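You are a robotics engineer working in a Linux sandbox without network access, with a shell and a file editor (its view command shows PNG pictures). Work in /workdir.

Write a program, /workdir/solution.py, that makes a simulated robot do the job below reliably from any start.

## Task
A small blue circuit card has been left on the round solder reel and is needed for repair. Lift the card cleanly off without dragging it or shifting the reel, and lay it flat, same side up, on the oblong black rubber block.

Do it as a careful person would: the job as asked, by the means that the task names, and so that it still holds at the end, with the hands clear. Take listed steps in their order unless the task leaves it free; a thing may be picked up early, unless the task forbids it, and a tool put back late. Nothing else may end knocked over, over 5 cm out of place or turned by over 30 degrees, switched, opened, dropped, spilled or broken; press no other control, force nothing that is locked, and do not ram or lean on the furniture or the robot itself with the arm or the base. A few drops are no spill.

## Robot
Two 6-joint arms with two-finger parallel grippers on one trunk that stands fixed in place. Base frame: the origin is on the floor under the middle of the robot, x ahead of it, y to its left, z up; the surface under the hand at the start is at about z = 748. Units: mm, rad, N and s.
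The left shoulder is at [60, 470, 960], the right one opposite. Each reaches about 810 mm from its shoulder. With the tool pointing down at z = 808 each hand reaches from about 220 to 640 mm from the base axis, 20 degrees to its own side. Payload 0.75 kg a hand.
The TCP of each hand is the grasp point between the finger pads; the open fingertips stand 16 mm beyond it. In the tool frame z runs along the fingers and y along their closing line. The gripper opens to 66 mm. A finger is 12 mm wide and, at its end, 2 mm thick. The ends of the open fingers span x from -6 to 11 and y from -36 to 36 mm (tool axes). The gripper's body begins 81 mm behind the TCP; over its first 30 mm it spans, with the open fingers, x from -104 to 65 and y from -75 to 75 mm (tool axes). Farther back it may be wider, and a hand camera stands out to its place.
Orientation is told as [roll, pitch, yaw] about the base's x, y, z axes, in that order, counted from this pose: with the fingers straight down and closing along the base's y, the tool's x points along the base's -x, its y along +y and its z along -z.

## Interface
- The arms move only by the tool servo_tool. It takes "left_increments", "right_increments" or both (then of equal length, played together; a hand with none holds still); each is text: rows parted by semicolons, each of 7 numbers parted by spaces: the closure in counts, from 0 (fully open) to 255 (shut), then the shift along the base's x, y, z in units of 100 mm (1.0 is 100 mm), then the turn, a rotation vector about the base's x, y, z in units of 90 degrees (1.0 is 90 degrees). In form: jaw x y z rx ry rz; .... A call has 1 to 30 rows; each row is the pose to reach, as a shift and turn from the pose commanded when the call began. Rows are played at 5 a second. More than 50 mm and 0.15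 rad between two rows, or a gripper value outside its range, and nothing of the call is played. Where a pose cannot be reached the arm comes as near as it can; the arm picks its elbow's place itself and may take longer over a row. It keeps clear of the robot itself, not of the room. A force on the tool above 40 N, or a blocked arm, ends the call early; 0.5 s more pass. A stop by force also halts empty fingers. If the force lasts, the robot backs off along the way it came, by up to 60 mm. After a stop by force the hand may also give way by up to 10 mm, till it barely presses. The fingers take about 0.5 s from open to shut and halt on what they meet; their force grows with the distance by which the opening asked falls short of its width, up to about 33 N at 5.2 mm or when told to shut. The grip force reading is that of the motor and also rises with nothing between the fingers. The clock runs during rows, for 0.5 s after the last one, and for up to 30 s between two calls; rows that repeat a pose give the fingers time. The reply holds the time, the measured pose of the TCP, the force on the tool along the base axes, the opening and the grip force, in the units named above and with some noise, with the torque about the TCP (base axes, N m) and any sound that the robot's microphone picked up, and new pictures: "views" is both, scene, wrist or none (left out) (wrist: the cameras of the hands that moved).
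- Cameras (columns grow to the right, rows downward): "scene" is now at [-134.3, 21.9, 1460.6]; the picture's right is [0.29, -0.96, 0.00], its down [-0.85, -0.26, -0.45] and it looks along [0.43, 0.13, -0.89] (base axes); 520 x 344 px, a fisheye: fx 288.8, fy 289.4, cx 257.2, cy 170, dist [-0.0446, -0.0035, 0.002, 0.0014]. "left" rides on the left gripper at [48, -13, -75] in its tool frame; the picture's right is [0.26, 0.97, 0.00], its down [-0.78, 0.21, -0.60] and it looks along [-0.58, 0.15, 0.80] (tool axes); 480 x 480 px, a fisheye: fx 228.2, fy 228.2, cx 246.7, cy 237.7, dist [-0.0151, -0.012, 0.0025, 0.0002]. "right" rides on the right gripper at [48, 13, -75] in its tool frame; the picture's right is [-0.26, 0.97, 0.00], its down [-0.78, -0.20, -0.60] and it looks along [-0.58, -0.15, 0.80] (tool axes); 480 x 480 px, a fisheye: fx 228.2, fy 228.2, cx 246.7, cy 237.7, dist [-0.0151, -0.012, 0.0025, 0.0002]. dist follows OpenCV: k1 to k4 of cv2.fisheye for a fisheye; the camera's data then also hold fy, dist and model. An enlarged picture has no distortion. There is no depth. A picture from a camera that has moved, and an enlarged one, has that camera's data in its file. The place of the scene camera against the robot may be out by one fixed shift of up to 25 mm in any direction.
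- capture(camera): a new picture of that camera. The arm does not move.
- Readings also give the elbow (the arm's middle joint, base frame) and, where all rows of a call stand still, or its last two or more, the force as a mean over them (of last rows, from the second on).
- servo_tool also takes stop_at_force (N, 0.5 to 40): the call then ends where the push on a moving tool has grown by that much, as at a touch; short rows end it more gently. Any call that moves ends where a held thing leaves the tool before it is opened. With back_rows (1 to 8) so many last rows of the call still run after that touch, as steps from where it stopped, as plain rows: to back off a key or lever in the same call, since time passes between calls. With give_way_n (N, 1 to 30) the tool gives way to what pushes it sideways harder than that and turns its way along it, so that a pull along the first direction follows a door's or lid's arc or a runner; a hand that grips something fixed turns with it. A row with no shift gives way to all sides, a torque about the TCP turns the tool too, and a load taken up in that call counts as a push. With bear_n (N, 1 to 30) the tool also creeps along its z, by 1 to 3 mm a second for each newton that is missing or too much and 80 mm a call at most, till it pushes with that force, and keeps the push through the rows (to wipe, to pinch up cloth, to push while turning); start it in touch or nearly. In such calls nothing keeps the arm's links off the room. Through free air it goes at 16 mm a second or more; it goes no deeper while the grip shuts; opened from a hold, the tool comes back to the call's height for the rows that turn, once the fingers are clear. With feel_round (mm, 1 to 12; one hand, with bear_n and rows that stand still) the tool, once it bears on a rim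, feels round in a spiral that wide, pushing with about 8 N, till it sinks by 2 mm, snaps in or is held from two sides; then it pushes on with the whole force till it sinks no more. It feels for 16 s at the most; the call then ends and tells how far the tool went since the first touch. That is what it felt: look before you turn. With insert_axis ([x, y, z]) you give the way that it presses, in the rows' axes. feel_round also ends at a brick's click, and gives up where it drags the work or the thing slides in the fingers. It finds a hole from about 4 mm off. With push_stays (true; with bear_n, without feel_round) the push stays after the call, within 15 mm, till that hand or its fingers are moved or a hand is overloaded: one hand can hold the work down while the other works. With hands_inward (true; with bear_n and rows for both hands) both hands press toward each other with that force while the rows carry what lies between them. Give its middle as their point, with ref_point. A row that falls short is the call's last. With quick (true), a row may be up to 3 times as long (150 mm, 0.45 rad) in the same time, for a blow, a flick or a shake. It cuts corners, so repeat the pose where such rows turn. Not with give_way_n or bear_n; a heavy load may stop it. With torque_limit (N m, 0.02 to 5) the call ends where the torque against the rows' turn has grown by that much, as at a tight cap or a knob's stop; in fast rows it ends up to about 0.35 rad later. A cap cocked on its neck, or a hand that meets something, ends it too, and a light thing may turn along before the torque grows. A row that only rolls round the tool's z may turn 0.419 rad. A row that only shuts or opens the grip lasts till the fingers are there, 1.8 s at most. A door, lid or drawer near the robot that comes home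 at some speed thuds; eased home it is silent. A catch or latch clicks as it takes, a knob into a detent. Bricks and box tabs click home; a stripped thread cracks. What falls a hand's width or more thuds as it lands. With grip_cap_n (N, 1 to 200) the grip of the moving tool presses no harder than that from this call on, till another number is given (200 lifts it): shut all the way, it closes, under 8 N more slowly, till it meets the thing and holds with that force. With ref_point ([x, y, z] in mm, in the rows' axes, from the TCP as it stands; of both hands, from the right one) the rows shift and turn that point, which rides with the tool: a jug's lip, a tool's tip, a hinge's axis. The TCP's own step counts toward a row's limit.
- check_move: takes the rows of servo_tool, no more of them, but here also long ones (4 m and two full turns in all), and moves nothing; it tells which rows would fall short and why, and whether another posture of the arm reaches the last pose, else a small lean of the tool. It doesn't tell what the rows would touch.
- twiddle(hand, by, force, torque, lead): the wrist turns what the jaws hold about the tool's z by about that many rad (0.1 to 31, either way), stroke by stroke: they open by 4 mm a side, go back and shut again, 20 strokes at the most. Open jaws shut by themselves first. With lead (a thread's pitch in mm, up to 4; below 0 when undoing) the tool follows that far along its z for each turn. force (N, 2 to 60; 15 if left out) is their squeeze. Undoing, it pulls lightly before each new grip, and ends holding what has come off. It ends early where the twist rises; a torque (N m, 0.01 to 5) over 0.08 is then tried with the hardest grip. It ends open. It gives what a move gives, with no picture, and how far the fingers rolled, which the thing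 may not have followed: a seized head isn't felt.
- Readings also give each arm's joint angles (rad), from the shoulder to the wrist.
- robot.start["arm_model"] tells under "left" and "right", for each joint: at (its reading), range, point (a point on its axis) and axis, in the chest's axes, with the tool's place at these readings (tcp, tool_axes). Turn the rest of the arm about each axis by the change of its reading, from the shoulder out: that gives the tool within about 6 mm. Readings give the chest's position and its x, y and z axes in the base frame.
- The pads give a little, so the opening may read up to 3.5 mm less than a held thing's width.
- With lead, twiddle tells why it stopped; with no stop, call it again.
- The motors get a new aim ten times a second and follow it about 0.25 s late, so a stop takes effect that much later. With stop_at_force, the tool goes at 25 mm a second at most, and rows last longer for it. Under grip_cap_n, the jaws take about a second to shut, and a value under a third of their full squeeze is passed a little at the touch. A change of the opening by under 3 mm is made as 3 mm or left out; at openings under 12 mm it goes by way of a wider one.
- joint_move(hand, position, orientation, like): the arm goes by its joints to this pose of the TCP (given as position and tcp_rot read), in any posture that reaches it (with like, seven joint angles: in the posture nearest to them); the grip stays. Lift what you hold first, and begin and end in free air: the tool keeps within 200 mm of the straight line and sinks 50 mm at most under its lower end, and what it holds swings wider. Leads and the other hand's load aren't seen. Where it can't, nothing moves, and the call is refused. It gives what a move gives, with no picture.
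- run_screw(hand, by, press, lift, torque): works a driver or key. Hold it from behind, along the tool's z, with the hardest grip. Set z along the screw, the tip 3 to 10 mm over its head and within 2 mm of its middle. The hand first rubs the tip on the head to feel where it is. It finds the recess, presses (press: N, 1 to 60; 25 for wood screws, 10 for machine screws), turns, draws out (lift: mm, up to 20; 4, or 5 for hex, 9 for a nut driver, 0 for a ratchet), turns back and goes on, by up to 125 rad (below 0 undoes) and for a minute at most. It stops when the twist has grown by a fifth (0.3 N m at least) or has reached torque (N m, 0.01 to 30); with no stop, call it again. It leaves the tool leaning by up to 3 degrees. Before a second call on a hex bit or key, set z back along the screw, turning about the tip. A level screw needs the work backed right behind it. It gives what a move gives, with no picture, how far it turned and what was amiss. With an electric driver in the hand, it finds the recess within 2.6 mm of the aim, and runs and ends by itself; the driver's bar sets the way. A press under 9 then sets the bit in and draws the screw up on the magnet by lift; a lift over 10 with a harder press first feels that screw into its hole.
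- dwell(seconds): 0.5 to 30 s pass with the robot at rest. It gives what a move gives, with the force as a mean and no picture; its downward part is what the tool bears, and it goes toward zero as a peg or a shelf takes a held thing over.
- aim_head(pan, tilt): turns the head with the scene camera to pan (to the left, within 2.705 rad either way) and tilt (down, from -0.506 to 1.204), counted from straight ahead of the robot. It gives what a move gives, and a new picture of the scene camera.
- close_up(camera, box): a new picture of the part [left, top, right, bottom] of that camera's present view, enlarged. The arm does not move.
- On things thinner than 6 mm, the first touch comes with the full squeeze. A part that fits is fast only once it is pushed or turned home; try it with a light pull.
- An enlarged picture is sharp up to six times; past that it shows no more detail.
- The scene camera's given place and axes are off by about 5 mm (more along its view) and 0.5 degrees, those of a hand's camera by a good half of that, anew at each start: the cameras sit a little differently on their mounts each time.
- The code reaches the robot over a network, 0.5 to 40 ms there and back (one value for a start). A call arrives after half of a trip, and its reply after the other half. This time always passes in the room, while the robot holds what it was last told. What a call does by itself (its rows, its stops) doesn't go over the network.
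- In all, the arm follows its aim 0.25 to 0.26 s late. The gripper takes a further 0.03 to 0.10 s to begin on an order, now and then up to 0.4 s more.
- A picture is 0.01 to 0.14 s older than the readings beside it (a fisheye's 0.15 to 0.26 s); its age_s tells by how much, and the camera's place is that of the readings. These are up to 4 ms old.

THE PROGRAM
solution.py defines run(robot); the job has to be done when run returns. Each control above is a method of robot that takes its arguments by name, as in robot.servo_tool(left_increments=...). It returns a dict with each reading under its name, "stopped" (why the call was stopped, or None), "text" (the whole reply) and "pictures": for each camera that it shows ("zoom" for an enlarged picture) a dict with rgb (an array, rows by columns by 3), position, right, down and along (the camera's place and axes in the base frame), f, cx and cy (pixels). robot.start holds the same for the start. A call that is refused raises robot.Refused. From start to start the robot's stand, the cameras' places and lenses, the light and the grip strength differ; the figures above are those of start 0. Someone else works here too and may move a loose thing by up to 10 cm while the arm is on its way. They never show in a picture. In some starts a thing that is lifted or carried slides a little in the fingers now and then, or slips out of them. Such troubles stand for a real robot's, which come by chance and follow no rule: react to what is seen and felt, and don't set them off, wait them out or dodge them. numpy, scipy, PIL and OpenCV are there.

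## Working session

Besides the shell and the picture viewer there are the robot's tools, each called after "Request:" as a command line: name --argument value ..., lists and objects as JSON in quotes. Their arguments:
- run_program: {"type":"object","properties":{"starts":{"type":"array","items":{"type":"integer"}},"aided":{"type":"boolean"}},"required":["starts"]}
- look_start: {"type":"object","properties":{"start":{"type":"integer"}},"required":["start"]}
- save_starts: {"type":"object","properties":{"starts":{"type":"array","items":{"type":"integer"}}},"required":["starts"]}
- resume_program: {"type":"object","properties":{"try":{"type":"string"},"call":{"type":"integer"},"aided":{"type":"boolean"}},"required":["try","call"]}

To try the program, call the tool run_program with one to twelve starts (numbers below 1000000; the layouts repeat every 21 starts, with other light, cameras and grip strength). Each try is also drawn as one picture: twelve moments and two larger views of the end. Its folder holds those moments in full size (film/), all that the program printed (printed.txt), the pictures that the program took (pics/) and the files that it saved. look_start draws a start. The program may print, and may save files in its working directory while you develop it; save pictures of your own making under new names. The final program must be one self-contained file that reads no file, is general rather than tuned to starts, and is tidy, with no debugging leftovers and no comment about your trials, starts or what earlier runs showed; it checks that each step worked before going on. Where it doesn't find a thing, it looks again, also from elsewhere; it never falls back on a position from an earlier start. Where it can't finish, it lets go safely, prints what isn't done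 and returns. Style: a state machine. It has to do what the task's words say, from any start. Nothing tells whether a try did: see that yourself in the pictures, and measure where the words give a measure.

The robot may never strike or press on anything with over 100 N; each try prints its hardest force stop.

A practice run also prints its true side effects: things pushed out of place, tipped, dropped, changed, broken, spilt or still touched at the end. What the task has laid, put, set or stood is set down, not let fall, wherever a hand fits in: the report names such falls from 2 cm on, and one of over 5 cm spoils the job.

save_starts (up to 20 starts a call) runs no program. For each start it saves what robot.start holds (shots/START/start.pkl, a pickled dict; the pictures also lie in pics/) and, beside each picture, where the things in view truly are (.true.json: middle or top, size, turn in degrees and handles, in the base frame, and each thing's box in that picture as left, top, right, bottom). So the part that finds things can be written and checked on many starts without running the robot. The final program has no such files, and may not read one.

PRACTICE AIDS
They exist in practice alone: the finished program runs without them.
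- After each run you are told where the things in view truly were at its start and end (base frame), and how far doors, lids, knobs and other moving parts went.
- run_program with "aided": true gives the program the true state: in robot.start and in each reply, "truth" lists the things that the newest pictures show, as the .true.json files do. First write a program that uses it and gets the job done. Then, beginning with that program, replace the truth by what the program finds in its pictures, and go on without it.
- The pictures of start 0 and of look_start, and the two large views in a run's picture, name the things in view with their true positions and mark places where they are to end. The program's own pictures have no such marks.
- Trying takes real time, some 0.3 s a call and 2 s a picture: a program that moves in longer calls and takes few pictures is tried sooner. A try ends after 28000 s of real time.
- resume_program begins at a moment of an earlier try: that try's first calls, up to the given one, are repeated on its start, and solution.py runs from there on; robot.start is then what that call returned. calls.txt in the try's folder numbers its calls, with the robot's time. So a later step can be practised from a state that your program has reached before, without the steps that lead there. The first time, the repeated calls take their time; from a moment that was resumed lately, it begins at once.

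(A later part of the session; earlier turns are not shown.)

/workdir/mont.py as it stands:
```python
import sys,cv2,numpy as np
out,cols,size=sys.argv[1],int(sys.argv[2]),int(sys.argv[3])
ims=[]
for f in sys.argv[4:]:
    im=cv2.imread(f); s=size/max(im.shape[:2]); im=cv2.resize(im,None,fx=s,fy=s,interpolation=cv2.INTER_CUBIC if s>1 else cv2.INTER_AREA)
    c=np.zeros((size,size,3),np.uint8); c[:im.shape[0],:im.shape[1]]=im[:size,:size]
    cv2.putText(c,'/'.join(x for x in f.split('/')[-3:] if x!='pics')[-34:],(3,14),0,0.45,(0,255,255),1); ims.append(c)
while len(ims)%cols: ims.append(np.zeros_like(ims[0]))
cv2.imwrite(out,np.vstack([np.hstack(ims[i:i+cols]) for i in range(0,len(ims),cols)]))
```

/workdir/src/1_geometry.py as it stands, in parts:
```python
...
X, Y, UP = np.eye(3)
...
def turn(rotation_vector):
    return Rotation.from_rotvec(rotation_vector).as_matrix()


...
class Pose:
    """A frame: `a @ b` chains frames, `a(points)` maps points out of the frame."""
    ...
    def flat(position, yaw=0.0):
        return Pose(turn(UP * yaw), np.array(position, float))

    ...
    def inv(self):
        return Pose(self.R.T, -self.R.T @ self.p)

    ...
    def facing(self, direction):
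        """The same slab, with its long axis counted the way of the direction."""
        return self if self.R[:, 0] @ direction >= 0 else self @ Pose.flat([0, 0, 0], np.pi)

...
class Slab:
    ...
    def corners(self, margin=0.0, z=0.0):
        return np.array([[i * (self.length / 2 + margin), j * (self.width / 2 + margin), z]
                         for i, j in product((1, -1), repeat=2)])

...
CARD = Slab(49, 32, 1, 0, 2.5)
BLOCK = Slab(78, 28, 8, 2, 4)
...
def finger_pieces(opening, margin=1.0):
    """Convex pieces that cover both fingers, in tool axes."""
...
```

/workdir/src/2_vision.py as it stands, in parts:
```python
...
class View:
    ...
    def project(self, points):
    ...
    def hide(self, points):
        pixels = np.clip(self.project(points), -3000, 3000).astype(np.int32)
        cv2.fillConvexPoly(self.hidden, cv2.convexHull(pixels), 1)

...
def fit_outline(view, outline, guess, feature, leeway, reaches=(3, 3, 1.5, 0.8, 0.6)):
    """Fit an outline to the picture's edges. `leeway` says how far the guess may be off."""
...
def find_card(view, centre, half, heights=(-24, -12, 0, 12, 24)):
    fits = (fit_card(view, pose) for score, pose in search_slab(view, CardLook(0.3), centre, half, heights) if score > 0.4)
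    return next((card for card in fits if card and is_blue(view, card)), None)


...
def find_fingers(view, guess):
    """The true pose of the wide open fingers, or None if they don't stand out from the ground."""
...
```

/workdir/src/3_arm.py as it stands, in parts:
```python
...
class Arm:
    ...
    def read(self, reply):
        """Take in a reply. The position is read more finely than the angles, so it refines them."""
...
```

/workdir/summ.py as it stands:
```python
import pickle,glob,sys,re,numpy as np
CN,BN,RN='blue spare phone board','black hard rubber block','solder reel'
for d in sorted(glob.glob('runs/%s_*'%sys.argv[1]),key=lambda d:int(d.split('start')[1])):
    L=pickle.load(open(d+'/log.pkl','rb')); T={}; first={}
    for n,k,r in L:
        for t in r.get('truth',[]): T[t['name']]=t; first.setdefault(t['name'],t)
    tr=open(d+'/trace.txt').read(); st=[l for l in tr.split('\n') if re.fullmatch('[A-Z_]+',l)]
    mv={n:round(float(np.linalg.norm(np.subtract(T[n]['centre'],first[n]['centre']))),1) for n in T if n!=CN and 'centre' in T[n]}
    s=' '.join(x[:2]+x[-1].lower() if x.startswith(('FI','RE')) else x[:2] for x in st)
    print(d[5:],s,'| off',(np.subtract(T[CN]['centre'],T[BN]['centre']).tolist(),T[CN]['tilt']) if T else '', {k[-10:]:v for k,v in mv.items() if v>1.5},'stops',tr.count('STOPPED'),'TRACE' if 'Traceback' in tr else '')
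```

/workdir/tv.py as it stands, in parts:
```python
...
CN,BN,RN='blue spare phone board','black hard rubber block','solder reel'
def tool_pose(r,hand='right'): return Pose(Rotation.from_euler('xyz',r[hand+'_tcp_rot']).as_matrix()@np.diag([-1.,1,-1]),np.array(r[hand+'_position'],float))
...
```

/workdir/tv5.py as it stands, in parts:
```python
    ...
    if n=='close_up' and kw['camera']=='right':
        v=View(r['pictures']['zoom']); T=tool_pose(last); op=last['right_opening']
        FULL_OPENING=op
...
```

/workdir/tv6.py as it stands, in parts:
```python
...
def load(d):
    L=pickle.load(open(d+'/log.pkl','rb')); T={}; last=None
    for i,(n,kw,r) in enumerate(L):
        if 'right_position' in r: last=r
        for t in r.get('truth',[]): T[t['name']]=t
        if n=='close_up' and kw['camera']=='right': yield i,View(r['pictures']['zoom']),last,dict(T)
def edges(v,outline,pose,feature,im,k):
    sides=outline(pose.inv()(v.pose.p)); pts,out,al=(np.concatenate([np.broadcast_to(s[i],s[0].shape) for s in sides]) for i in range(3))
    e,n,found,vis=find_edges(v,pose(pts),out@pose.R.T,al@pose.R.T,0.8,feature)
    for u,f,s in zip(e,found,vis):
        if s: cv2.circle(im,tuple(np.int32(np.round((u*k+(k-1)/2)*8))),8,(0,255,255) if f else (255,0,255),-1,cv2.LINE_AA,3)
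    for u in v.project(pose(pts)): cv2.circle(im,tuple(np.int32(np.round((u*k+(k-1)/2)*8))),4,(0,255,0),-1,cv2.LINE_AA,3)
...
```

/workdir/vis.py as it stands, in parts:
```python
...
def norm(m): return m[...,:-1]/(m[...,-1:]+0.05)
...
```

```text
truly, at the start (base frame, mm): blue spare phone board middle [429.0, 34.0, 788.0], turned -92.0 degrees; black hard rubber block middle [335.0, 125.0, 766.0], turned -80.0 degrees; solder reel middle [437.0, 26.0, 775.0], turned -90.0 degrees; zoom knob middle [345.0, 315.0, 947.0], turned to 60.0 degrees (shut 0.0, open 240.0); microscope head middle [376.0, 310.0, 939.0], slid to -0.3 (shut -20.0, open 30.0); ring lamp dial middle [328.0, 317.0, 866.0], turned to 0.0 degrees (shut 0.0, open 180.0); focus knob middle [515.0, 291.0, 863.0], turned to -3.2 degrees (shut -200.0, open 300.0); syringe plunger middle [400.0, -98.0, 780.0], slid to 0.0 (shut 0.0, open 45.0); hot-air gun middle [378.0, 189.0, 789.0], turned -61.0 degrees; steel tweezers middle [330.0, 14.0, 767.0], turned 77.0 degrees; steel tweezers leaf middle [323.0, 5.0, 767.0], turned to -0.0 degrees (shut 0.0, open 4.0); gold screwdriver middle [373.0, -89.0, 767.0], turned -9.0 degrees; narrow charging board middle [355.0, -26.0, 762.0], turned -171.0 degrees; cream paper strip middle [371.0, -54.0, 760.0], its own corners [[358.0, -49.0, 760.0], [358.0, -59.0, 760.0], [384.0, -59.0, 760.0], [384.0, -49.0, 760.0]], 100% lying open; small shield can middle [385.0, -15.0, 761.0], turned -90.0 degrees; scrap microphone board middle [401.0, -28.0, 763.0], turned -162.0 degrees
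truly, at the end (base frame, mm): blue spare phone board middle [334.0, 123.0, 772.0], turned -80.0 degrees; black hard rubber block middle [335.0, 125.0, 766.0], turned -80.0 degrees; solder reel middle [436.0, 27.0, 775.0], turned -90.0 degrees; hot-air gun middle [379.0, 188.0, 789.0], turned -61.0 degrees; burnt charging port middle [358.0, 74.0, 765.0], turned -89.0 degrees; red silicone mat middle [400.0, 102.0, 761.0], turned -90.0 degrees; phone board middle [371.0, 64.0, 764.0], turned -89.0 degrees; steel tweezers leaf middle [323.0, 5.0, 767.0], turned to -0.0 degrees (shut 0.0, open 4.0); steel tweezers middle [330.0, 14.0, 767.0], turned 77.0 degrees; ring lamp dial middle [328.0, 317.0, 866.0], turned to 0.0 degrees (shut 0.0, open 180.0); microscope head middle [376.0, 310.0, 939.0], slid to -0.3 (shut -20.0, open 30.0); zoom knob middle [345.0, 315.0, 947.0], turned to 60.0 degrees (shut 0.0, open 240.0); small shield can middle [385.0, -15.0, 761.0], turned -90.0 degrees; narrow charging board middle [355.0, -26.0, 762.0], turned -171.0 degrees; scrap microphone board middle [401.0, -28.0, 763.0], turned -162.0 degrees; cream paper strip middle [371.0, -54.0, 760.0], its own corners [[358.0, -49.0, 760.0], [358.0, -59.0, 760.0], [384.0, -59.0, 760.0], [384.0, -49.0, 760.0]], 100% lying open
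truly, parts that move: zoom knob turns from 0 (shut) to 240 (open) degrees: 60 at the start, 60 to 60 on the way, 60 at the end; microscope head slides from -20 (shut) to 30 (open) mm: -0.3 at the start, -0.3 to -0.3 on the way, -0.3 at the end; ring lamp dial turns from 0 (shut) to 180 (open) degrees: 0 at the start, 0 to 0 on the way, 0 at the end; focus knob turns from -200 (shut) to 300 (open) degrees: -3.2 at the start, -3.2 to -3.2 on the way, -3.2 at the end; syringe plunger slides from 0 (shut) to 45 (open) mm: 0 at the start, 0 to 0 on the way, 0 at the end; steel tweezers leaf turns from 0 (shut) to 4 (open) degrees: -0 at the start, -0 to -0 on the way, -0 at the end
The card lies flat on the block.

start 23: the program ran to its end; ended at 76 s after 61 calls; force stops 0; side effects: none; picture: runs/018_start23/film.png
truly, at the start (base frame, mm): blue spare phone board middle [429.0, -16.0, 788.0], turned -92.0 degrees; black hard rubber block middle [335.0, 75.0, 766.0], turned -80.0 degrees; solder reel middle [437.0, -24.0, 775.0], turned -90.0 degrees; syringe plunger middle [400.0, -148.0, 780.0], slid to 0.0 (shut 0.0, open 45.0); gold screwdriver middle [373.0, -139.0, 767.0], turned -9.0 degrees; grey rubber boot middle [362.0, -157.0, 762.0], turned -115.0 degrees; flux syringe middle [468.0, -153.0, 776.0], turned 175.0 degrees; paper scrap middle [399.0, -128.0, 760.0], its own corners [[383.0, -117.0, 760.0], [381.0, -134.0, 760.0], [415.0, -138.0, 760.0], [417.0, -121.0, 760.0]], 100% lying open; small phone display middle [344.0, -128.0, 761.0], turned -136.0 degrees; black speaker box middle [441.0, -145.0, 764.0], turned -90.0 degrees; zoom knob middle [345.0, 265.0, 947.0], turned to 60.0 degrees (shut 0.0, open 240.0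); cream paper strip middle [371.0, -104.0, 760.0], its own corners [[358.0, -99.0, 760.0], [358.0, -109.0, 760.0], [384.0, -109.0, 760.0], [384.0, -99.0, 760.0]], 100% lying open; green wiping cloth middle [425.0, -94.0, 764.0], its own corners [[386.0, -66.0, 762.0], [387.0, -124.0, 763.0], [461.0, -120.0, 768.0], [464.0, -68.0, 768.0]], 93% lying open; scrap microphone board middle [401.0, -78.0, 763.0], turned -162.0 degrees; narrow charging board middle [355.0, -76.0, 762.0], turned -171.0 degrees; microscope head middle [376.0, 260.0, 939.0], slid to -0.3 (shut -20.0, open 30.0)
truly, at the end (base frame, mm): blue spare phone board middle [336.0, 76.0, 772.0], turned -79.0 degrees; black hard rubber block middle [335.0, 75.0, 766.0], turned -80.0 degrees; solder reel middle [436.0, -23.0, 775.0], turned -90.0 degrees; hot-air gun middle [380.0, 137.0, 789.0], turned -61.0 degrees; burnt charging port middle [358.0, 24.0, 765.0], turned -89.0 degrees; phone board middle [371.0, 14.0, 764.0], turned -89.0 degrees; red silicone mat middle [400.0, 52.0, 761.0], turned -90.0 degrees; steel tweezers leaf middle [323.0, -45.0, 767.0], turned to -0.0 degrees (shut 0.0, open 4.0); steel tweezers middle [330.0, -36.0, 767.0], turned 77.0 degrees; zoom knob middle [345.0, 265.0, 947.0], turned to 60.0 degrees (shut 0.0, open 240.0); microscope head middle [376.0, 260.0, 939.0], slid to -0.3 (shut -20.0, open 30.0); ring lamp dial middle [328.0, 267.0, 866.0], turned to 0.0 degrees (shut 0.0, open 180.0); small shield can middle [385.0, -65.0, 761.0], turned -90.0 degrees; narrow charging board middle [355.0, -76.0, 762.0], turned -171.0 degrees; scrap microphone board middle [401.0, -78.0, 763.0], turned -162.0 degrees; cream paper strip middle [371.0, -104.0, 760.0], its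 own corners [[358.0, -99.0, 760.0], [358.0, -109.0, 760.0], [384.0, -109.0, 760.0], [384.0, -99.0, 760.0]], 100% lying open
truly, parts that move: syringe plunger slides from 0 (shut) to 45 (open) mm: 0 at the start, 0 to 0 on the way, 0 at the end; zoom knob turns from 0 (shut) to 240 (open) degrees: 60 at the start, 60 to 60 on the way, 60 at the end; microscope head slides from -20 (shut) to 30 (open) mm: -0.3 at the start, -0.3 to -0.3 on the way, -0.3 at the end; ring lamp dial turns from 0 (shut) to 180 (open) degrees: 0 at the start, 0 to 0 on the way, 0 at the end; steel tweezers leaf turns from 0 (shut) to 4 (open) degrees: -0 at the start, -0 to -0 on the way, -0 at the end
The card lies flat on the block.

start 24: the program ran to its end; ended at 61 s after 49 calls; force stops 0; side effects: none; picture: runs/018_start24/film.png
truly, at the start (base frame, mm): blue spare phone board middle [479.0, -16.0, 788.0], turned -92.0 degrees; black hard rubber block middle [385.0, 75.0, 766.0], turned -80.0 degrees; solder reel middle [487.0, -24.0, 775.0], turned -90.0 degrees; zoom knob middle [395.0, 265.0, 947.0], turned to 60.0 degrees (shut 0.0, open 240.0); microscope head middle [426.0, 260.0, 939.0], slid to -0.3 (shut -20.0, open 30.0); ring lamp dial middle [378.0, 267.0, 866.0], turned to 0.0 degrees (shut 0.0, open 180.0); steel tweezers leaf middle [373.0, -45.0, 767.0], turned to -0.0 degrees (shut 0.0, open 4.0); steel tweezers middle [380.0, -36.0, 767.0], turned 77.0 degrees; small phone display middle [394.0, -128.0, 761.0], turned -136.0 degrees; narrow charging board middle [405.0, -76.0, 762.0], turned -171.0 degrees; gold screwdriver middle [423.0, -139.0, 767.0], turned -9.0 degrees; syringe plunger middle [450.0, -148.0, 780.0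], slid to 0.0 (shut 0.0, open 45.0); cream paper strip middle [421.0, -104.0, 760.0], its own corners [[408.0, -99.0, 760.0], [408.0, -109.0, 760.0], [434.0, -109.0, 760.0], [434.0, -99.0, 760.0]], 100% lying open; grey rubber boot middle [412.0, -158.0, 762.0], turned -115.0 degrees; scrap microphone board middle [451.0, -78.0, 763.0], turned -162.0 degrees; paper scrap middle [449.0, -128.0, 760.0], its own corners [[433.0, -117.0, 760.0], [431.0, -134.0, 760.0], [465.0, -138.0, 760.0], [467.0, -121.0, 760.0]], 100% lying open
truly, at the end (base frame, mm): blue spare phone board middle [385.0, 76.0, 772.0], turned -80.0 degrees; black hard rubber block middle [385.0, 75.0, 766.0], turned -80.0 degrees; solder reel middle [487.0, -24.0, 775.0], turned -90.0 degrees; hot-air gun middle [429.0, 138.0, 789.0], turned -61.0 degrees; burnt charging port middle [408.0, 24.0, 765.0], turned -89.0 degrees; phone board middle [421.0, 14.0, 764.0], turned -89.0 degrees; red silicone mat middle [450.0, 52.0, 761.0], turned -90.0 degrees; steel tweezers leaf middle [373.0, -45.0, 767.0], turned to -0.0 degrees (shut 0.0, open 4.0); steel tweezers middle [380.0, -36.0, 767.0], turned 77.0 degrees; zoom knob middle [395.0, 265.0, 947.0], turned to 60.0 degrees (shut 0.0, open 240.0); microscope head middle [426.0, 260.0, 939.0], slid to -0.3 (shut -20.0, open 30.0); ring lamp dial middle [378.0, 267.0, 866.0], turned to 0.0 degrees (shut 0.0, open 180.0); small shield can middle [435.0, -66.0, 761.0], turned -90.0 degrees; narrow charging board middle [405.0, -76.0, 762.0], turned -171.0 degrees; scrap microphone board middle [451.0, -78.0, 763.0], turned -162.0 degrees; cream paper strip middle [421.0, -104.0, 760.0], its own corners [[408.0, -99.0, 760.0], [408.0, -109.0, 760.0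], [434.0, -109.0, 760.0], [434.0, -99.0, 760.0]], 100% lying open
truly, parts that move: zoom knob turns from 0 (shut) to 240 (open) degrees: 60 at the start, 60 to 60 on the way, 60 at the end; microscope head slides from -20 (shut) to 30 (open) mm: -0.3 at the start, -0.3 to -0.3 on the way, -0.3 at the end; ring lamp dial turns from 0 (shut) to 180 (open) degrees: 0 at the start, 0 to 0 on the way, 0 at the end; steel tweezers leaf turns from 0 (shut) to 4 (open) degrees: -0 at the start, -0 to -0 on the way, -0 at the end; syringe plunger slides from 0 (shut) to 45 (open) mm: 0 at the start, 0 to 0 on the way, 0 at the end
The card lies flat on the block.
```

```bash
cd /workdir && python3 summ.py 018; cut -c1-230 runs/018_start20/trace.txt | sed 's/ blue .*//' | head -90
```

```text
018_start13 SU FId ME AP GR LI FIk CA LO REe VE REt | off ([0.0, 0.0, 6.0], 0) {} stops 0 
018_start14 SU FId ME AP GR LI FIk CA LO REe VE REt | off ([0.0, 1.0, 6.0], 0) {} stops 0 
018_start15 SU FId ME AP GR LI FIk CA LO REe VE REt | off ([0.0, 0.0, 6.0], 0) {} stops 0 
018_start16 SU FId ME AP GR LI FIk CA LO REe VE REt | off ([0.0, 1.0, 6.0], 0) {} stops 0 
018_start17 SU FId ME AP GR LI FIk CA LO REe VE REt | off ([1.0, 1.0, 6.0], 0) {'ot-air gun': 2.8} stops 0 
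018_start18 SU FId ME AP GR LI FIk CA LO REe VE REt | off ([0.0, 0.0, 6.0], 0) {} stops 0 
018_start19 SU FId ME AP GR LI FIk CA LO REe VE REt | off ([-1.0, 2.0, 6.0], 0) {} stops 0 
018_start20 SU FId ME AP REr FId ME AP GR LI FIk CA LO REe VE REt | off ([2.0, -1.0, 6.0], 0) {} stops 0 
018_start21 SU FId ME AP GR LI FIk CA LO REe VE REt | off ([1.0, -2.0, 6.0], 0) {} stops 0 
018_start22 SU FId FId ME AP GR LI FIk CA LO REe VE REt | off ([-1.0, -2.0, 6.0], 0) {} stops 0 
018_start23 SU FId ME AP GR LI FIk CA LO REr FIk CA LO REe VE REt | off ([1.0, 1.0, 6.0], 0) {} stops 0 
018_start24 SU FId ME AP GR LI FIk CA LO REe VE REt | off ([0.0, 1.0, 6.0], 0) {} stops 0 
SURVEY
   2 t=2.8 swing [ 276.3  -89.7 1106.9] sag [ -1 -27  -1   1  -1   0]
  -> FIND_CARD card - block [321.7  58.3 765.0] y102.0 s0.0 q [1.06, 0.35, 0.93, -0.01, 1.91, 1.05] op 65.9 0.0 |
FIND_CARD
   5 t=6.0 swing [402.0 -41.4 988.8] sag [  0 -26  -2   1  -1   0]
  -> MEASURE card [421.5 -35.4 777.4] y83.9 s2.2 block [321.7  58.3 765.0] y102.0 s0.0 q [0.79, 0.46, 1.21, 0.33, 1.17, 2.27] op 65.9 0.1 |
MEASURE
   7 t=9.5 want [ 21.1  18.8 -96.8] got [ 20.4  16.9 -96.8] dq [  11  157   66    3 -253   42] err [ 1  3 -3  5 -7 -5] sag [  0 -24  -3   2  -3  -1] op 65.9
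   9 t=12.5 want [  2.6   8.7 -50.3] got [  1.5   7.5 -52.5] dq [  2 100  -2  47 -86 -93] err [ 0  0 -7  0  3  1] sag [  0 -24  -5   2  -2  -1] op 65.9
      calibrated True [ 0.5  0.0 -1.7]
      level 3.99 tilt [-2.8  2.5 -1.3]
  -> APPROACH card [430.0 -22.8 783.0] y86.3 s0.0 block [327.2  77.0 746.1] y97.7 s0.0 q [0.8, 0.72, 1.29, 0.37, 0.83, 2.23] op 65.9 0.1 |
APPROACH
   14 t=15.9 jaws 42 moved [0.7 0.7 0.8] dq [ 0 -1  1  4 -5 -3] op 42.2
   15 t=18.2 want [  6.4   9.0 -24.9] got [  6.5   8.1 -23.9] dq [  25  177 -292 -143  253  155] err [ 1  2 -1  0 -4  2] sag [  0 -22  -5   2  -3  -1] op 42.2
      level 1.17 tilt [-2.5  3.6 -1.2]
   17 t=20.5 want [  2.5  -0.1 -12.7] got [  1.3  -1.4 -16.8] dq [  2  32 -22 -19  -3  16] err [  0   0 -13  -1  11   2] sag [  0 -23  -9   2   0   0] op 42.2
      level 0.08 tilt [-2.5  3.7 -1.2]
      nudge [1.2 1.1 3.5] [ 0.0 -0.2 -0.0]
   19 t=22.7 want [1.2 1.0 3.5] got [1.1 1.3 3.0] dq [  0   0 -12  -2  10   3] err [ 0  0 -2  0  4  3] sag [  0 -23 -10   2   1   1] op 42.2
      level 0.07 tilt [-2.5  3.6 -1.2]
      level 0.02 tilt [-2.5  3.6 -1.2]
      nudge [-0.0 -0.1 -9.4] [-0.0  0.1 -0.1]
   22 t=25.3 want [-0.2 -0.4 -9.3] got [ 1.1  1.3 -5.8] dq [  0   0  35   6 -50  -7] err [ 0  2  7 -1 -2  0] sag [  0 -21  -8   2   0   1] op 42.2
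      level 0.07 tilt [-2.6  3.6 -1.3]
      nudge [-1.7 -1.8 -4.5] [-1.0  0.9  0.3]
   24 t=27.5 want [-1.7 -2.1 -4.4] got [-2.0 -2.8 -6.3] dq [ 0  0 15  0 -9 -4] err [ 0  1 -9  0  9 -1] sag [  0 -21 -11   2   3   1] op 42.2
      level 0.17 tilt [-2.4  3.5 -1.2]
      nudge [0.7 1.5 2.7] [-0.7  0.7  0.3]
   26 t=29.6 want [0.8 1.1 2.8] got [0.7 1.3 4.1] dq [  0   0 -10   0   8   0] err [ 0 -1  6  0 -9 -1] sag [  0 -21  -9   2   1   0] op 42.2
      level 0.18 tilt [-2.5  3.6 -1.2]
      nudge [ 0.1  0.2 -1.4] [-0.8  0.7  0.2]
   28 t=31.6 want [-0.0  0.0  0.0] got [0.2 0.2 0.2] dq [0 0 0 0 0 1] err [0 0 1 0 0 1] sag [  0 -21  -8   2   1   1] op 42.2
      level 0.00 tilt [-2.5  3.6 -1.2]
      nudge [-0.2  0.1 -1.7] [-0.8  0.7  0.2]
   30 t=33.6 want [-0.5 -0.3 -0.8] got [ 0.1 -0.6  0.2] dq [  7   0   0 -22   0  19] err [ 1 -1  5  2 -6  3] sag [  1 -22  -7   2  -1   1] op 42.2
      level 0.12 tilt [-2.4  3.6 -1.2]
      nudge [-0.0  0.5 -1.8] [0.1 1.3 0.1]
   32 t=35.5 want [-0.0  0.0  0.0] got [0.2 0.2 0.1] dq [0 0 0 0 0 3] err [ 0  0  0  0  2 -1] sag [  1 -21  -7   2  -1   1] op 42.2
      level 0.04 tilt [-2.4  3.6 -1.2]
      nudge [-0.3  0.2 -1.9] [0.1 1.3 0.3]
   34 t=37.5 want [-0.4  0.2 -1.9] got [ 0.9  1.0 -0.3] dq [  0   0   7   4 -10  -3] err [ 0  0  6  2 -1 -3] sag [  1 -22  -5   3  -1   0] op 42.2
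      level 0.14 tilt [-2.6  3.6 -1.3]
      nudge [-1.1 -0.6 -1.7] [-0.2  1.7  0.4]
   36 t=39.5 want [-1.2 -1.1 -0.3] got [-1.4 -1.2 -0.4] dq [0 0 0 0 8 0] err [ 0  0  0 -1 -1  0] sag [  1 -22  -5   2  -1   0] op 42.2
      level 0.10 tilt [-2.5  3.6 -1.2]
      nudge [ 0.4  0.3 -1.3] [0.1 1.1 0.4]
   38 t=41.4 want [ 0.0 -0.0 -0.0] got [0.1 0.1 0.3] dq [ 0  0  0  0  0 -1] err [ 0  0  2  0 -2 -1] sag [  1 -22  -5   2  -2   0] op 42.2
      level 0.04 tilt [-2.4  3.6 -1.2]
      nudge [ 0.4  0.2 -1.5] [0.1 1.1 0.4]
   40 t=43.4 want [ 0.0 -0.0 -0.0] got [-0.0  0.1 -0.0] dq [ 0  0  0  0  0 -1] err [ 0  0 -1  0  1 -1] sag [  1 -22  -5   2  -2  -1] op 42.2
      level 0.03 tilt [-2.4  3.6 -1.2]
      nudge [ 0.3  0.1 -1.6] [0.0 1.0 0.4]
   42 t=45.4 want [ 0.0 -0.0 -0.0] got [ 0.0  0.1 -0.0] dq [ 0  0  0  0  0 -2] err [ 0  0  0  0  0 -2] sag [  1 -22  -5   2  -1  -1] op 42.2
      level 0.03 tilt [-2.4  3.6 -1.2]
      nudge [ 0.4  0.0 -1.6] [0.0 1.1 0.4]
   44 t=47.3 want [ 0.3 -0.3 -0.1] got [ 0.8 -0.5 -0.2] dq [ 0  0  0 -3  0  0] err [ 0  0  0  4  2 -1] sag [  1 -22  -5   4  -1  -1] op 42.2
  -> RECOVER card [432.4 -23.9 784.4] y85.9 s0.0 block [327.2  77.0 746.1] y97.7 s0.0 q [0.83, 0.92, 1.01, 0.19, 1.03, 2.4] op 42.2 0.0 |
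     cornerB in card [18.0 -0.8 -4.1] lean 17.9 yaxis [-0.3  1.4] card in block [-114.1  -90.6   38.3]
RECOVER
   45 t=48.2 jaws 42 moved [ 0.0  0.1 -0.0] dq [0 0 0 0 0 0] op 42.2
   46 t=51.0 want [-0.0 -0.0 40.0] got [-0.9 -0.7 34.0] dq [  0 -57 -29  -9  85  19] err [  0 -12   3  -1  -2  -2] sag [  1 -30  -4   3  -2  -2] op 42.2
   47 t=52.1 jaws 66 moved [-0.2  0.2 -0.9] dq [ 0 -1  5  1 -6  0] op 65.9
  -> FIND_CARD card [432.4 -23.9 784.4] y85.9 s0.0 block [327.2  77.0 746.1] y97.7 s0.0 q [0.83, 0.88, 0.98, 0.19, 1.11, 2.42] op 65.9 0.1 |
FIND_CARD
   48 t=53.2 swing [412.2 -29.8 989.7] sag [  0 -27  -4   3  -1  -1]
  -> MEASURE card [427.5 -24.9 793.8] y86.1 s1.8 block [327.2  77.0 746.1] y97.7 s0.0 q [0.79, 0.58, 1.01, 0.3, 1.32, 2.33] op 65.9 0.0 |
MEASURE
   50 t=56.6 want [ 16.0  18.3 -83.2] got [ 12.5  19.3 -81.6] dq [   8  133   44    1 -184   26] err [ -5   2   2   1 -10  -5] sag [ -2 -25  -3   4  -4  -3] op 65.9
   52 t=59.4 want [  7.2   0.1 -66.9] got [  6.5  -0.5 -68.4] dq [  -9   87   70   27 -156  -59] err [ 0  0 -5 -3  3  2] sag [ -2 -25  -5   3  -3  -2] op 65.9
      level 0.72 tilt [-2.8  3.1 -1.4]
  -> APPROACH card [431.2 -23.0 783.9] y86.0 s0.0 block [334.8  75.0 757.4] y97.5 s0.1 q [0.8, 0.8, 1.12, 0.33, 0.99, 2.3] op 65.9 0.0 |
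APPROACH
   56 t=62.6 jaws 42 moved [0.4 0.5 0.2] dq [ 0 -1  2  2 -5 -3] op 42.2
   57 t=64.9 want [  0.6   2.5 -23.5] got [  1.5   0.5 -25.3] dq [  20   91 -113  -79   82   72] err [ 3  1 -7  0  5  2] sag [ -1 -25  -7   3  -2  -2] op 42.2
      level 0.54 tilt [-2.8  3.6 -1.4]
   59 t=67.2 want [  0.3   1.7 -11.6] got [  0.5   2.6 -12.7] dq [  4  26 -12  -7 -12   2] err [-1 -3  2 -1  3 -3] sag [ -1 -27  -6   2  -1  -2] op 42.2
      level 0.24 tilt [-2.6  3.7 -1.3]
      level 0.06 tilt [-2.6  3.6 -1.3]
      nudge [-0.5 -0.9 -9.1] [-0.2 -0.1  0.2]
   62 t=69.8 want [-0.7 -1.2 -9.0] got [ 0.1  0.5 -5.2] dq [  0   0  34   5 -44 -14] err [ 0  2  9 -2 -7  0] sag [ -1 -26  -4   2  -3  -2] op 42.2
      level 0.18 tilt [-2.5  3.6 -1.3]
      nudge [-0.9 -1.2 -3.9] [-0.9  0.3  0.3]
   64 t=72.0 want [-0.9 -1.4 -3.8] got [-1.5 -2.2 -4.5] dq [  0   0  13   0 -12  -6] err [ 1  1 -4 -2  0  6] sag [ -1 -25  -5   1  -3   0] op 42.2
      level 0.10 tilt [-2.5  3.5 -1.3]
      nudge [0.6 1.0 0.7] [-0.6  0.4 -0.3]
   66 t=74.0 want [0.6 1.0 0.3] got [1.8 1.4 0.9] dq [ 0  0  0  2 -5  5] err [0 1 0 1 6 4] sag [ -1 -25  -5   2  -1   1] op 42.2
      level 0.05 tilt [-2.5  3.5 -1.3]
      nudge [-1.1 -0.6 -0.2] [-1.1  0.7  0.1]
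   68 t=75.9 want [-1.0 -0.8 -0.2] got [-1.9 -1.7 -1.9] dq [0 0 0 0 7 3] err [ 0  0 -5  0  2 -3] sag [ -1 -25  -6   2  -1   0] op 42.2
```

```bash
cd /workdir && sed -n '/^FIND_BLOCK/,$p' runs/018_start23/trace.txt | cut -c1-230 | sed 's/ blue .*//' | head -50; ls runs/018_start23/pics | grep png | tr '\n' ' '; grep -n "" runs/018_start23/calls.txt | cut -c1-70 | sed -n 30,50p
```

```text
FIND_BLOCK
   28 t=34.8 want [-86.6  20.3   0.3] got [-86.2  22.3   2.0] dq [ 133 -123  244   50 -122 -128] err [-1  1  3 -2  4 -2] sag [  0 -27  -8   0   2   1] op 31.4
  -> CARRY card [344.1   4.4 807.3] y96.9 s1.5 block [338.6  74.3 775.3] y97.3 s0.0 q [0.95, 0.75, 1.3, 0.35, 0.88, 2.21] op 31.4 9.8 |
CARRY
   32 t=38.3 want [ -1.0  35.5 -11.2] got [ -1.7  33.2 -11.5] dq [  39  137 -229  -36  102   81] err [ 1  5 -9  1 -1  2] sag [  0 -23 -11   1   2   1] op 31.4
      both True card in block [-39.0  -2.3  25.1] true [-35.7  -0.8  18.5] block [335.3  75.7 769.8] B [18.6  0.0 -4.8] slope 0.7
   34 t=41.4 want [ -5.6  41.1 -12.0] got [ -6.0  39.5 -14.1] dq [  47  155 -263  -27   80   79] err [ 0  1 -9  1  3  1] sag [  0 -22 -13   1   3   2] op 31.4
  -> LOWER card [342.7  37.3 795.8] y97.3 s0.7 block [335.3  75.7 769.8] y97.5 s0.0 q [1.03, 1.03, 0.82, 0.28, 1.07, 2.37] op 31.4 9.3 |
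LOWER
      both False card in block [ 0.8 -1.0 11.4] true [ 3.9 -0.7  4.5] block [335.3  75.7 769.8] B [18.7  0.0 -5.2] slope 0.8
  -> RECOVER card [336.2  76.6 782.2] y97.7 s0.8 block [335.3  75.7 769.8] y97.5 s0.0 q [1.03, 1.03, 0.82, 0.28, 1.07, 2.37] op 31.4 9.3 |
     cornerB in card [18.7  0.0 -5.2] lean 19.5 yaxis [ 0.1 -0.1] card in block [ 0.8 -1.0 12.4]
RECOVER
   36 t=44.2 want [-0.0 -0.0 17.6] got [-0.3 -1.1 13.8] dq [  0 -26  -9  -5  34  11] err [ 1 -7  1  0 -2  2] sag [  0 -27 -13   1   2   2] op 31.4
   37 t=45.0 swing [336.2  86.9 804.1] sag [  0 -31 -13   2   3   2]
  -> FIND_BLOCK card [336.2  74.9 796.8] y97.8 s0.8 block [335.3  75.7 769.8] y97.5 s0.0 q [1.03, 1.01, 0.81, 0.28, 1.11, 2.38] op 31.4 9.1 |
FIND_BLOCK
   38 t=47.9 want [  9.7 -78.6   0.1] got [ 11.1 -75.6   3.1] dq [ -99 -244  483   82 -201 -193] err [-1  1  8 -2  3  0] sag [  0 -31 -10   1   3   2] op 31.4
   42 t=51.3 want [33.1  1.5 -0.1] got [32.1  1.5  4.1] dq [ -44   78 -154  -24   90   -8] err [-1  8  0 -1 -9  1] sag [  0 -25 -11   1   1   2] op 31.4
  -> CARRY card [379.5   0.6 803.5] y98.0 s0.6 block [335.8  77.7 773.2] y97.7 s0.1 q [0.89, 0.84, 1.13, 0.34, 1.0, 2.18] op 31.4 9.4 |
CARRY
   46 t=55.1 want [-38.9  42.3  -9.6] got [-39.6  41.5 -11.2] dq [102  67 -97 -22   8 125] err [-1  0 -5  4  3 -2] sag [ -1 -25 -12   2   2   2] op 31.4
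      both True card in block [-32.8  -0.0  21.2] true [-30.2   1.3  14.5] block [335.5  74.9 769.8] B [18.7 -0.0 -4.8] slope 0.7
   48 t=58.0 want [-2.4 35.3 -8.1] got [-0.9 37.6 -5.1] dq [  34  141 -248  -14   86   64] err [ 0 -3 15  2 -4 -6] sag [ -1 -27  -8   3   1   0] op 31.4
  -> LOWER card [339.8  42.4 792.1] y97.4 s0.7 block [335.5  74.9 769.8] y97.5 s0.0 q [1.03, 1.05, 0.78, 0.3, 1.1, 2.38] op 31.4 9.4 |
LOWER
      both True card in block [ 7.3 -4.1  8.8] true [ 7.4 -4.3  8.5] block [335.9  72.3 776.1] B [18.5 -0.0 -4.7] slope 3.2
      nudge [-2.1 -5.3 -0.7] [-3.2 -0.8  0.9]
   50 t=60.5 want [-2.0 -5.3 -1.5] got [-2.1 -5.6 -1.5] dq [  0   0   0 -10  28  -8] err [ 0  0  0  1 -2  2] sag [ -1 -27  -8   3   0   0] op 31.4
      both True card in block [ 2.1 -1.5  7.7] true [ 1.8 -1.3  7.5] block [335.9  71.8 776.2] B [18.5 -0.0 -4.9] slope 2.0
   52 t=63.0 want [-0.5 -0.9 -3.7] got [-0.8 -0.8 -5.1] dq [0 6 0 0 0 0] err [ 0 -4  3 -2 -1  2] sag [ -1 -29  -7   3   0   1] op 31.4
      both True card in block [ 1.1 -0.3  2.8] true [ 1.0 -0.2  2.5] block [336.2  72.3 776.3] B [18.6 -0.0 -4.7] slope 1.6
   54 t=65.5 want [-0.3 -0.4 -1.8] got [ 0.3 -0.0 -2.7] dq [0 3 0 0 0 0] err [ 1 -2 -1 -4  5  0] sag [  0 -31  -7   1   1   1] op 31.4
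      both True card in block [ 1.1 -0.7  0.8] true [ 1.0 -0.2  0.5] block [335.9  72.2 776.2] B [18.8  0.0 -5.0] slope 0.5
  -> RELEASE card [336.5  73.4 778.0] y98.3 s0.5 block [335.9  72.2 776.2] y97.7 s0.0 q [1.03, 1.06, 0.78, 0.29, 1.12, 2.37] op 31.4 9.8 |
     cornerB in card [18.8  0.0 -5.0] lean 18.7 yaxis [ 0.1 -0.9] card in block [ 1.1 -0.7  1.8]
RELEASE
   56 t=67.0 jaws 42 moved [ 0.2 -0.4  0.0] dq [ 0  0  1 -2  1  0] op 42.4
   57 t=69.4 want [ 1.4  2.3 10.0] got [1.4 1.6 6.8] dq [  0 -16   0   0   0   0] err [ 0 -5  0  2  1  0] sag [  0 -34  -7   2   2   1] op 42.4
   58 t=71.8 want [-0.0 -0.0 20.0] got [-0.2  0.2 21.1] dq [  0 -28 -13  -5  39  13] err [ 1  0  3 -3 -4  4] sag [  0 -34  -6   1   0   2] op 42.4
   59 t=72.9 jaws 66 moved [0.0 0.0 0.1] dq [0 0 0 0 1 0] op 66.0
  -> VERIFY card [336.5  73.4 778.0] y98.3 s0.5 block [335.9  72.2 776.2] y97.7 s0.0 q [1.03, 1.02, 0.76, 0.28, 1.16, 2.37] op 66.0 0.1 |
VERIFY
  -> RETREAT card [336.9  72.7 778.3] y98.5 s0.5 block [336.2  71.8 776.0] y98.0 s0.0 q [1.03, 1.02, 0.76, 0.28, 1.16, 2.37] op 66.0 0.1 |
RETREAT
   61 t=76.2 want [ -8.0 -16.1 100.0] got [ -7.7 -17.1 104.0] dq [  -3 -185   20  -15  160   45] err [ 1 12 -9  2  3 -2] sag [  0 -26  -9   2   1   1] op 66.0
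  -> DONE card [336.9  72.7 778.3] y98.5 s0.5 block [336.2  71.8 776.0] y98.0 s0.0 q [1.02, 0.83, 0.79, 0.27, 1.32, 2.42] op 66.0 0.0 |
000_left.png 000_right.png 000_scene.png 003_scene.png 004_zoom.png 006_zoom.png 009_zoom.png 011_zoom.png 012_zoom.png 013_right.png 014_zoom.png 018_zoom.png 020_zoom.png 021_zoom.png 024_zoom.png 027_zoom.png 031_zoom.png 033_zoom.png 034_right.png 035_zoom.png 038_zoom.png 040_zoom.png 045_zoom.png 046_right.png 047_zoom.png 050_zoom.png 051_right.png 052_zoom.png 054_zoom.png 057_zoom.png 059_zoom.png 062_zoom.png 064_zoom.png 070_zoom.png 30:30 34.9 s capture
31:31 35.6 s close_up
32:32 38.3 s servo_tool
33:33 38.4 s close_up
34:34 41.4 s servo_tool
35:35 41.5 s close_up
36:36 44.2 s servo_tool
37:37 45.0 s joint_move
38:38 47.9 s servo_tool
39:39 48.0 s close_up
40:40 48.0 s capture
41:41 48.8 s close_up
42:42 51.3 s servo_tool
43:43 51.3 s close_up
44:44 51.4 s capture
45:45 52.1 s close_up
46:46 55.1 s servo_tool
47:47 55.1 s close_up
48:48 58.0 s servo_tool
49:49 58.0 s close_up
50:50 60.5 s servo_tool
```

```bash
cd /workdir && cat tv6.py | head -50; python3 mont.py v/a.png 3 420 runs/018_start23/pics/035_zoom.png runs/018_start23/pics/038_zoom.png runs/018_start23/pics/040_zoom.png runs/018_start23/pics/047_zoom.png runs/018_start23/pics/054_zoom.png runs/018_start23/pics/057_zoom.png
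```

```text
from tv import *
import sys
def load(d):
    L=pickle.load(open(d+'/log.pkl','rb')); T={}; last=None
    for i,(n,kw,r) in enumerate(L):
        if 'right_position' in r: last=r
        for t in r.get('truth',[]): T[t['name']]=t
        if n=='close_up' and kw['camera']=='right': yield i,View(r['pictures']['zoom']),last,dict(T)
def edges(v,outline,pose,feature,im,k):
    sides=outline(pose.inv()(v.pose.p)); pts,out,al=(np.concatenate([np.broadcast_to(s[i],s[0].shape) for s in sides]) for i in range(3))
    e,n,found,vis=find_edges(v,pose(pts),out@pose.R.T,al@pose.R.T,0.8,feature)
    for u,f,s in zip(e,found,vis):
        if s: cv2.circle(im,tuple(np.int32(np.round((u*k+(k-1)/2)*8))),8,(0,255,255) if f else (255,0,255),-1,cv2.LINE_AA,3)
    for u in v.project(pose(pts)): cv2.circle(im,tuple(np.int32(np.round((u*k+(k-1)/2)*8))),4,(0,255,0),-1,cv2.LINE_AA,3)
if __name__=='__main__':
  ims=[]; mount=None
  for i,v,last,T in load('runs/011_start0'):
    if i==10: mount=v.pose.inv()@find_fingers(v,tool_pose(last))
    if i<32: continue
    C=np.array(T[CN]['centre']); B=np.array(T[BN]['centre'])+[0,0,4]
    for p in finger_pieces(31.4): v.hide((v.pose@mount)(p))
    c=find_card(v,C,60)
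    if c is None: c=(v.pose@mount)@leaning_fingers(.32,19.2,.5).inv()
    spin=turn(np.cross(c.R[:,2],UP)); W=Pose(spin,c.p-spin@c.p); v.pose=W@v.pose; c=W@c
    v.hide(c(CARD.corners(0.7)))
    f=fit_outline(v,BLOCK.outline,Pose.flat(B+c.p-C,np.radians(101)),greyness,[5,5,15,.002,.002,.1])
    print(i,'card-block',c.p-f.pose.p,'true',C-B,f.agreeing,f.in_view,np.degrees(f.pose.yaw-c.facing(Y).yaw))
    im=cv2.resize(cv2.convertScaleAbs(v.rgb.astype(np.uint8)[...,::-1],alpha=1.5),None,fx=2,fy=2); im[cv2.resize(v.hidden,None,fx=2,fy=2)>0,2]//=2
    edges(v,BLOCK.outline,f.pose,greyness,im,2); ims.append(im[160:900,270:750])
  cv2.imwrite('v/a.png',np.hstack(ims[-3:]))
```

View /workdir/v/a.png

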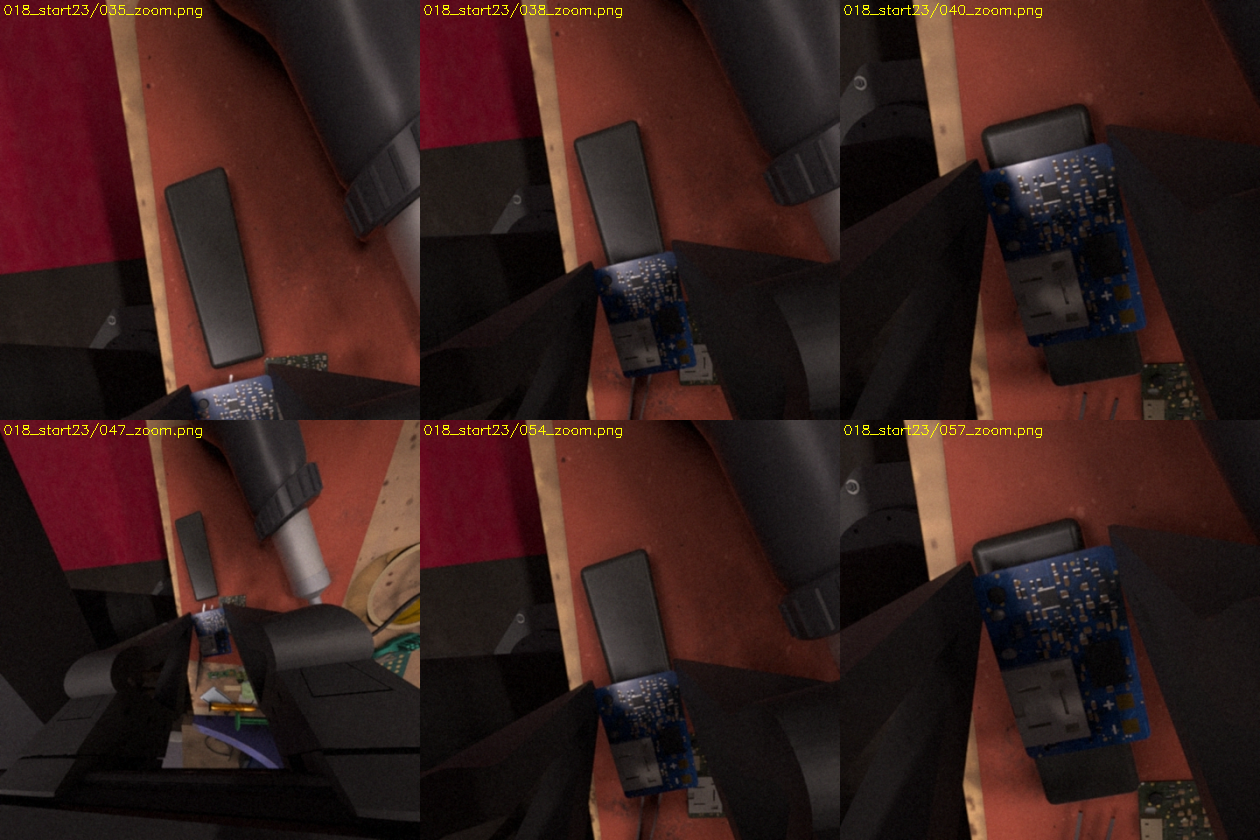

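```bash
cd /workdir && python3 - <<'E'
import glob,re,numpy as np
np.set_printoptions(suppress=True,precision=1,linewidth=200)
for d in sorted(glob.glob('runs/01[678]_*')):
    try: tr=open(d+'/trace.txt').read()
    except: continue
    out=[]
    for m in re.finditer(r'both (\w+) card in block \[(.*?)\] true \[(.*?)\]',tr):
        a,b=np.array(m[2].split(),float),np.array(m[3].split(),float)
        out.append(('' if m[1]=='True' else '!')+'%s'%(a-b) if len(out)<2 else '%.1f'%(a-b)[2])
    print(d[5:],' '.join(out))
E
```

```text
016_start0 [-1.9 -1.6  7.6] [ 0.4 -0.3  0.6] 0.7 0.5
016_start1 [-0.9 -0.6  2.9] [-0.1  0.1  0.3] 1.2 1.0 0.7 1.6
016_start2 [ 0.  -0.2  1.5] [0.3 0.3 1.1] 0.6 1.2 1.3
016_start3 
016_start4 [ 0.  -0.6  1.1] [ 0.  -0.1 -0.1] 0.0 0.4 0.6
016_start5 [ 0.2 -0.4  2.1] [ 1.1 -0.3  0.6] 0.8 0.9 0.2
017_start3 [-0.7 -0.1  1.6] [0.1 0.1 0.5] 0.6 0.0 0.3
017_start4 [-0.2  0.1  2. ] [-0.3 -0.5  0.2] 0.6 1.2
017_start6 [-0.1 -0.8  1.2] [0.3 0.  1.1] 1.0 0.6 0.5
017_start7 [-0.7 -0.5  2.6] [0.3 0.1 0.7] 1.3 0.6 1.1
017_start8 [-2.  -1.2  7.3] [0.4 0.  0.6] 1.8 2.0
017_start9 [-1.3 -0.6  1.2] [-0.1 -0.2  1. ] 0.5 0.4 0.8
018_start13 [-1.9 -1.4  6.4] [0.6 0.  1.2] 0.0 0.3 0.4
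018_start14 [-0.5 -0.4  1.7] [0.5 0.  0.8] 0.6 0.7
018_start15 [-0.4 -0.6  1.3] [0.7 0.6 0.5] 1.3 0.7
018_start16 [ 0.1 -0.4  2.4] [-0.4  0.3 -1.9] 0.4 1.1 1.2
018_start17 [-0.4 -0.6  1.8] [ 0.4 -0.2  0.1] 1.1 1.1
018_start18 [-1.9 -0.9  6.7] [-0.1 -0.4  0.2] 1.3 0.1
018_start19 [-1.9 -1.   6.6] [0.6 0.3 1.2] 0.4 0.6 0.7
018_start20 [-0.2  0.   1.6] [1.2 0.1 1. ] 1.4 0.8
018_start21 [-0.9  0.6  2. ] [0.3 0.2 0.5] 0.8 0.5
018_start22 [-1.3 -0.5  2.8] [-0.1 -0.6  1. ] 0.6 1.3 -0.1
018_start23 [-3.3 -1.5  6.6] ![-3.1 -0.3  6.9] 6.7 0.3 0.2 0.3 0.3
018_start24 [-0.7 -0.9  1.5] [ 0.1 -0.5  0.4] 0.5 0.9
```

```bash
cd /workdir && cat tv.py; cat > tv7.py <<'E'
from tv6 import *
np.set_printoptions(suppress=True,precision=1,linewidth=200)
ims=[]
for d in sys.argv[1:]:
    L=list(load('runs/'+d)); mount=None
    for k,(i,v,last,T) in enumerate(L):
        if mount is None and last['right_position'][2]<870 and last['right_opening']>65: mount=v.pose.inv()@find_fingers(v,tool_pose(last))
        C=np.array(T[CN]['centre']); B=np.array(T[BN]['centre'])+[0,0,4]
        if last['right_opening']<33 and 25<np.linalg.norm((C-B)[:2])<50: break
    for p in finger_pieces(31.4): v.hide((v.pose@mount)(p))
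    c=find_card(v,C,60)
    spin=turn(np.cross(c.R[:,2],UP)); W=Pose(spin,c.p-spin@c.p); v.pose=W@v.pose; c=W@c
    v.hide(c(CARD.corners(0.7)))
    g=Pose.flat(B+c.p-C,c.facing(Y).yaw+np.radians(T[BN]['yaw']-T[CN]['yaw']))
    for dx, dy in ((0, 0), (0, 4), (0, -4), (4, 0), (-4, 0)):
        f=fit_outline(v,BLOCK.outline,Pose.flat(g([dx,dy,0]),g.yaw),greyness,[5,5,2,.002,.002,.03],reaches=(2.5,1.5,.8,.6))
        print(d,i,'err',f.pose.p-g.p,f.agreeing,f.in_view,'eye',g.inv()(v.pose.p))
        if dx==dy==0: f0=f
    im=cv2.resize(cv2.convertScaleAbs(v.rgb.astype(np.uint8)[...,::-1],alpha=2),None,fx=3,fy=3,interpolation=cv2.INTER_CUBIC); im[cv2.resize(v.hidden,None,fx=3,fy=3)>0,2]//=2
    edges(v,BLOCK.outline,f0.pose,greyness,im,3); u=(v.project(g([10,0,0]))*3).astype(int); ims.append(im[u[1]-350:u[1]+350,u[0]-220:u[0]+220])
cv2.imwrite('v/a.png',np.hstack(ims))
E
python3 tv7.py 018_start13 018_start23 018_start14
```

```text
import pickle,glob,time,sys
exec(open('src/1_geometry.py').read()); exec(open('src/2_vision.py').read())
np.set_printoptions(suppress=True,linewidth=200,precision=2)
CN,BN,RN='blue spare phone board','black hard rubber block','solder reel'
def tool_pose(r,hand='right'): return Pose(Rotation.from_euler('xyz',r[hand+'_tcp_rot']).as_matrix()@np.diag([-1.,1,-1]),np.array(r[hand+'_position'],float))
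if __name__=='__main__':
  for d in sorted(glob.glob('runs/00[67]_*')):
    log={l[0]:l for l in pickle.load(open(d+'/log.pkl','rb'))}
    s=d[9:].ljust(8); t0=time.time()
    l=log['hoverzoom']; v=View(l[3]['pictures']['zoom']); T=tool_pose(log['hover'][3]); C=np.array(l[4][CN]['centre']); B=np.array(l[4][BN]['centre'])+[0,0,4]
    f=find_fingers(v,T); mount=v.pose.inv()@f; s+='fing %s t%.1f '%((T.inv()@f).p,time.time()-t0)
    for tag in ('hover','near'):
        v=View(log[tag+'zoom'][3]['pictures']['zoom'])
        for p in finger_pieces(66): v.hide((v.pose@mount)(p))
        t0=time.time(); c=find_card(v,C,70).facing(Y); t1=time.time(); r=find_reel(v,c)
        s+='| reel %s t%.1f %.1f'%(None if r is None else c.inv()(r)[:2],t1-t0,time.time()-t1)
    for tag in ('hover','survey'):
        v=View(log[tag][3]['pictures']['right'])
        for p in finger_pieces(66): v.hide((v.pose@mount)(p))
        t0=time.time(); c=find_card(v,C,120); b=find_block(v,B,120)
        s+='| %s %s t%.1f'%(None if c is None else np.round(c.p-C),None if b is None else np.round(b.p-B),time.time()-t0)
    print(s)
018_start13 33 err [-0.2  0.  -0.9] [21.  0. 47. 47.] [21.  0. 47. 47.] eye [  0.  -11.7 114.5]
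018_start13 33 err [-1.7  1.5 -6. ] [21.  0. 49. 50.] [21.  0. 49. 50.] eye [  0.  -11.7 114.5]
018_start13 33 err [-0.5  2.1 -7.3] [21.  0. 50. 50.] [21.  0. 50. 50.] eye [  0.  -11.7 114.5]
018_start13 33 err [-0.9  3.9 -1. ] [ 0.  0. 49. 49.] [21.  0. 51. 51.] eye [  0.  -11.7 114.5]
018_start13 33 err [-0.3  0.  -1. ] [21.  0. 47. 47.] [21.  0. 47. 47.] eye [  0.  -11.7 114.5]
018_start23 33 err [-0.1  3.7 -5.7] [21.  0. 51. 52.] [21.  0. 51. 52.] eye [ -3.  -15.8 113.9]
018_start23 33 err [-4.2  0.9  0.1] [17.  0.  0.  0.] [21.  0. 43. 49.] eye [ -3.  -15.8 113.9]
018_start23 33 err [ 1.5  1.8 -0.4] [21.  0. 49. 48.] [21.  0. 49. 49.] eye [ -3.  -15.8 113.9]
018_start23 33 err [-0.1  3.7 -5.7] [21.  0. 51. 51.] [21.  0. 51. 52.] eye [ -3.  -15.8 113.9]
018_start23 33 err [ 0.9 -3.9 -5.8] [ 0.  0. 44. 44.] [21.  0. 44. 44.] eye [ -3.  -15.8 113.9]
018_start14 33 err [ 0.4  0.2 -1.6] [21.  0. 43. 42.] [21.  0. 43. 42.] eye [-21.8 -12.9 113.2]
018_start14 33 err [-1.   2.3 -5.9] [21.  0. 44. 30.] [21.  0. 44. 44.] eye [-21.8 -12.9 113.2]
018_start14 33 err [ 0.4  0.2 -1.6] [21.  0. 43. 42.] [21.  0. 43. 42.] eye [-21.8 -12.9 113.2]
018_start14 33 err [-0.3  4.  -1.6] [ 0.  0. 45. 46.] [21.  0. 47. 46.] eye [-21.8 -12.9 113.2]
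018_start14 33 err [ 0.4  0.2 -1.6] [21.  0. 43. 42.] [21.  0. 43. 42.] eye [-21.8 -12.9 113.2]
```

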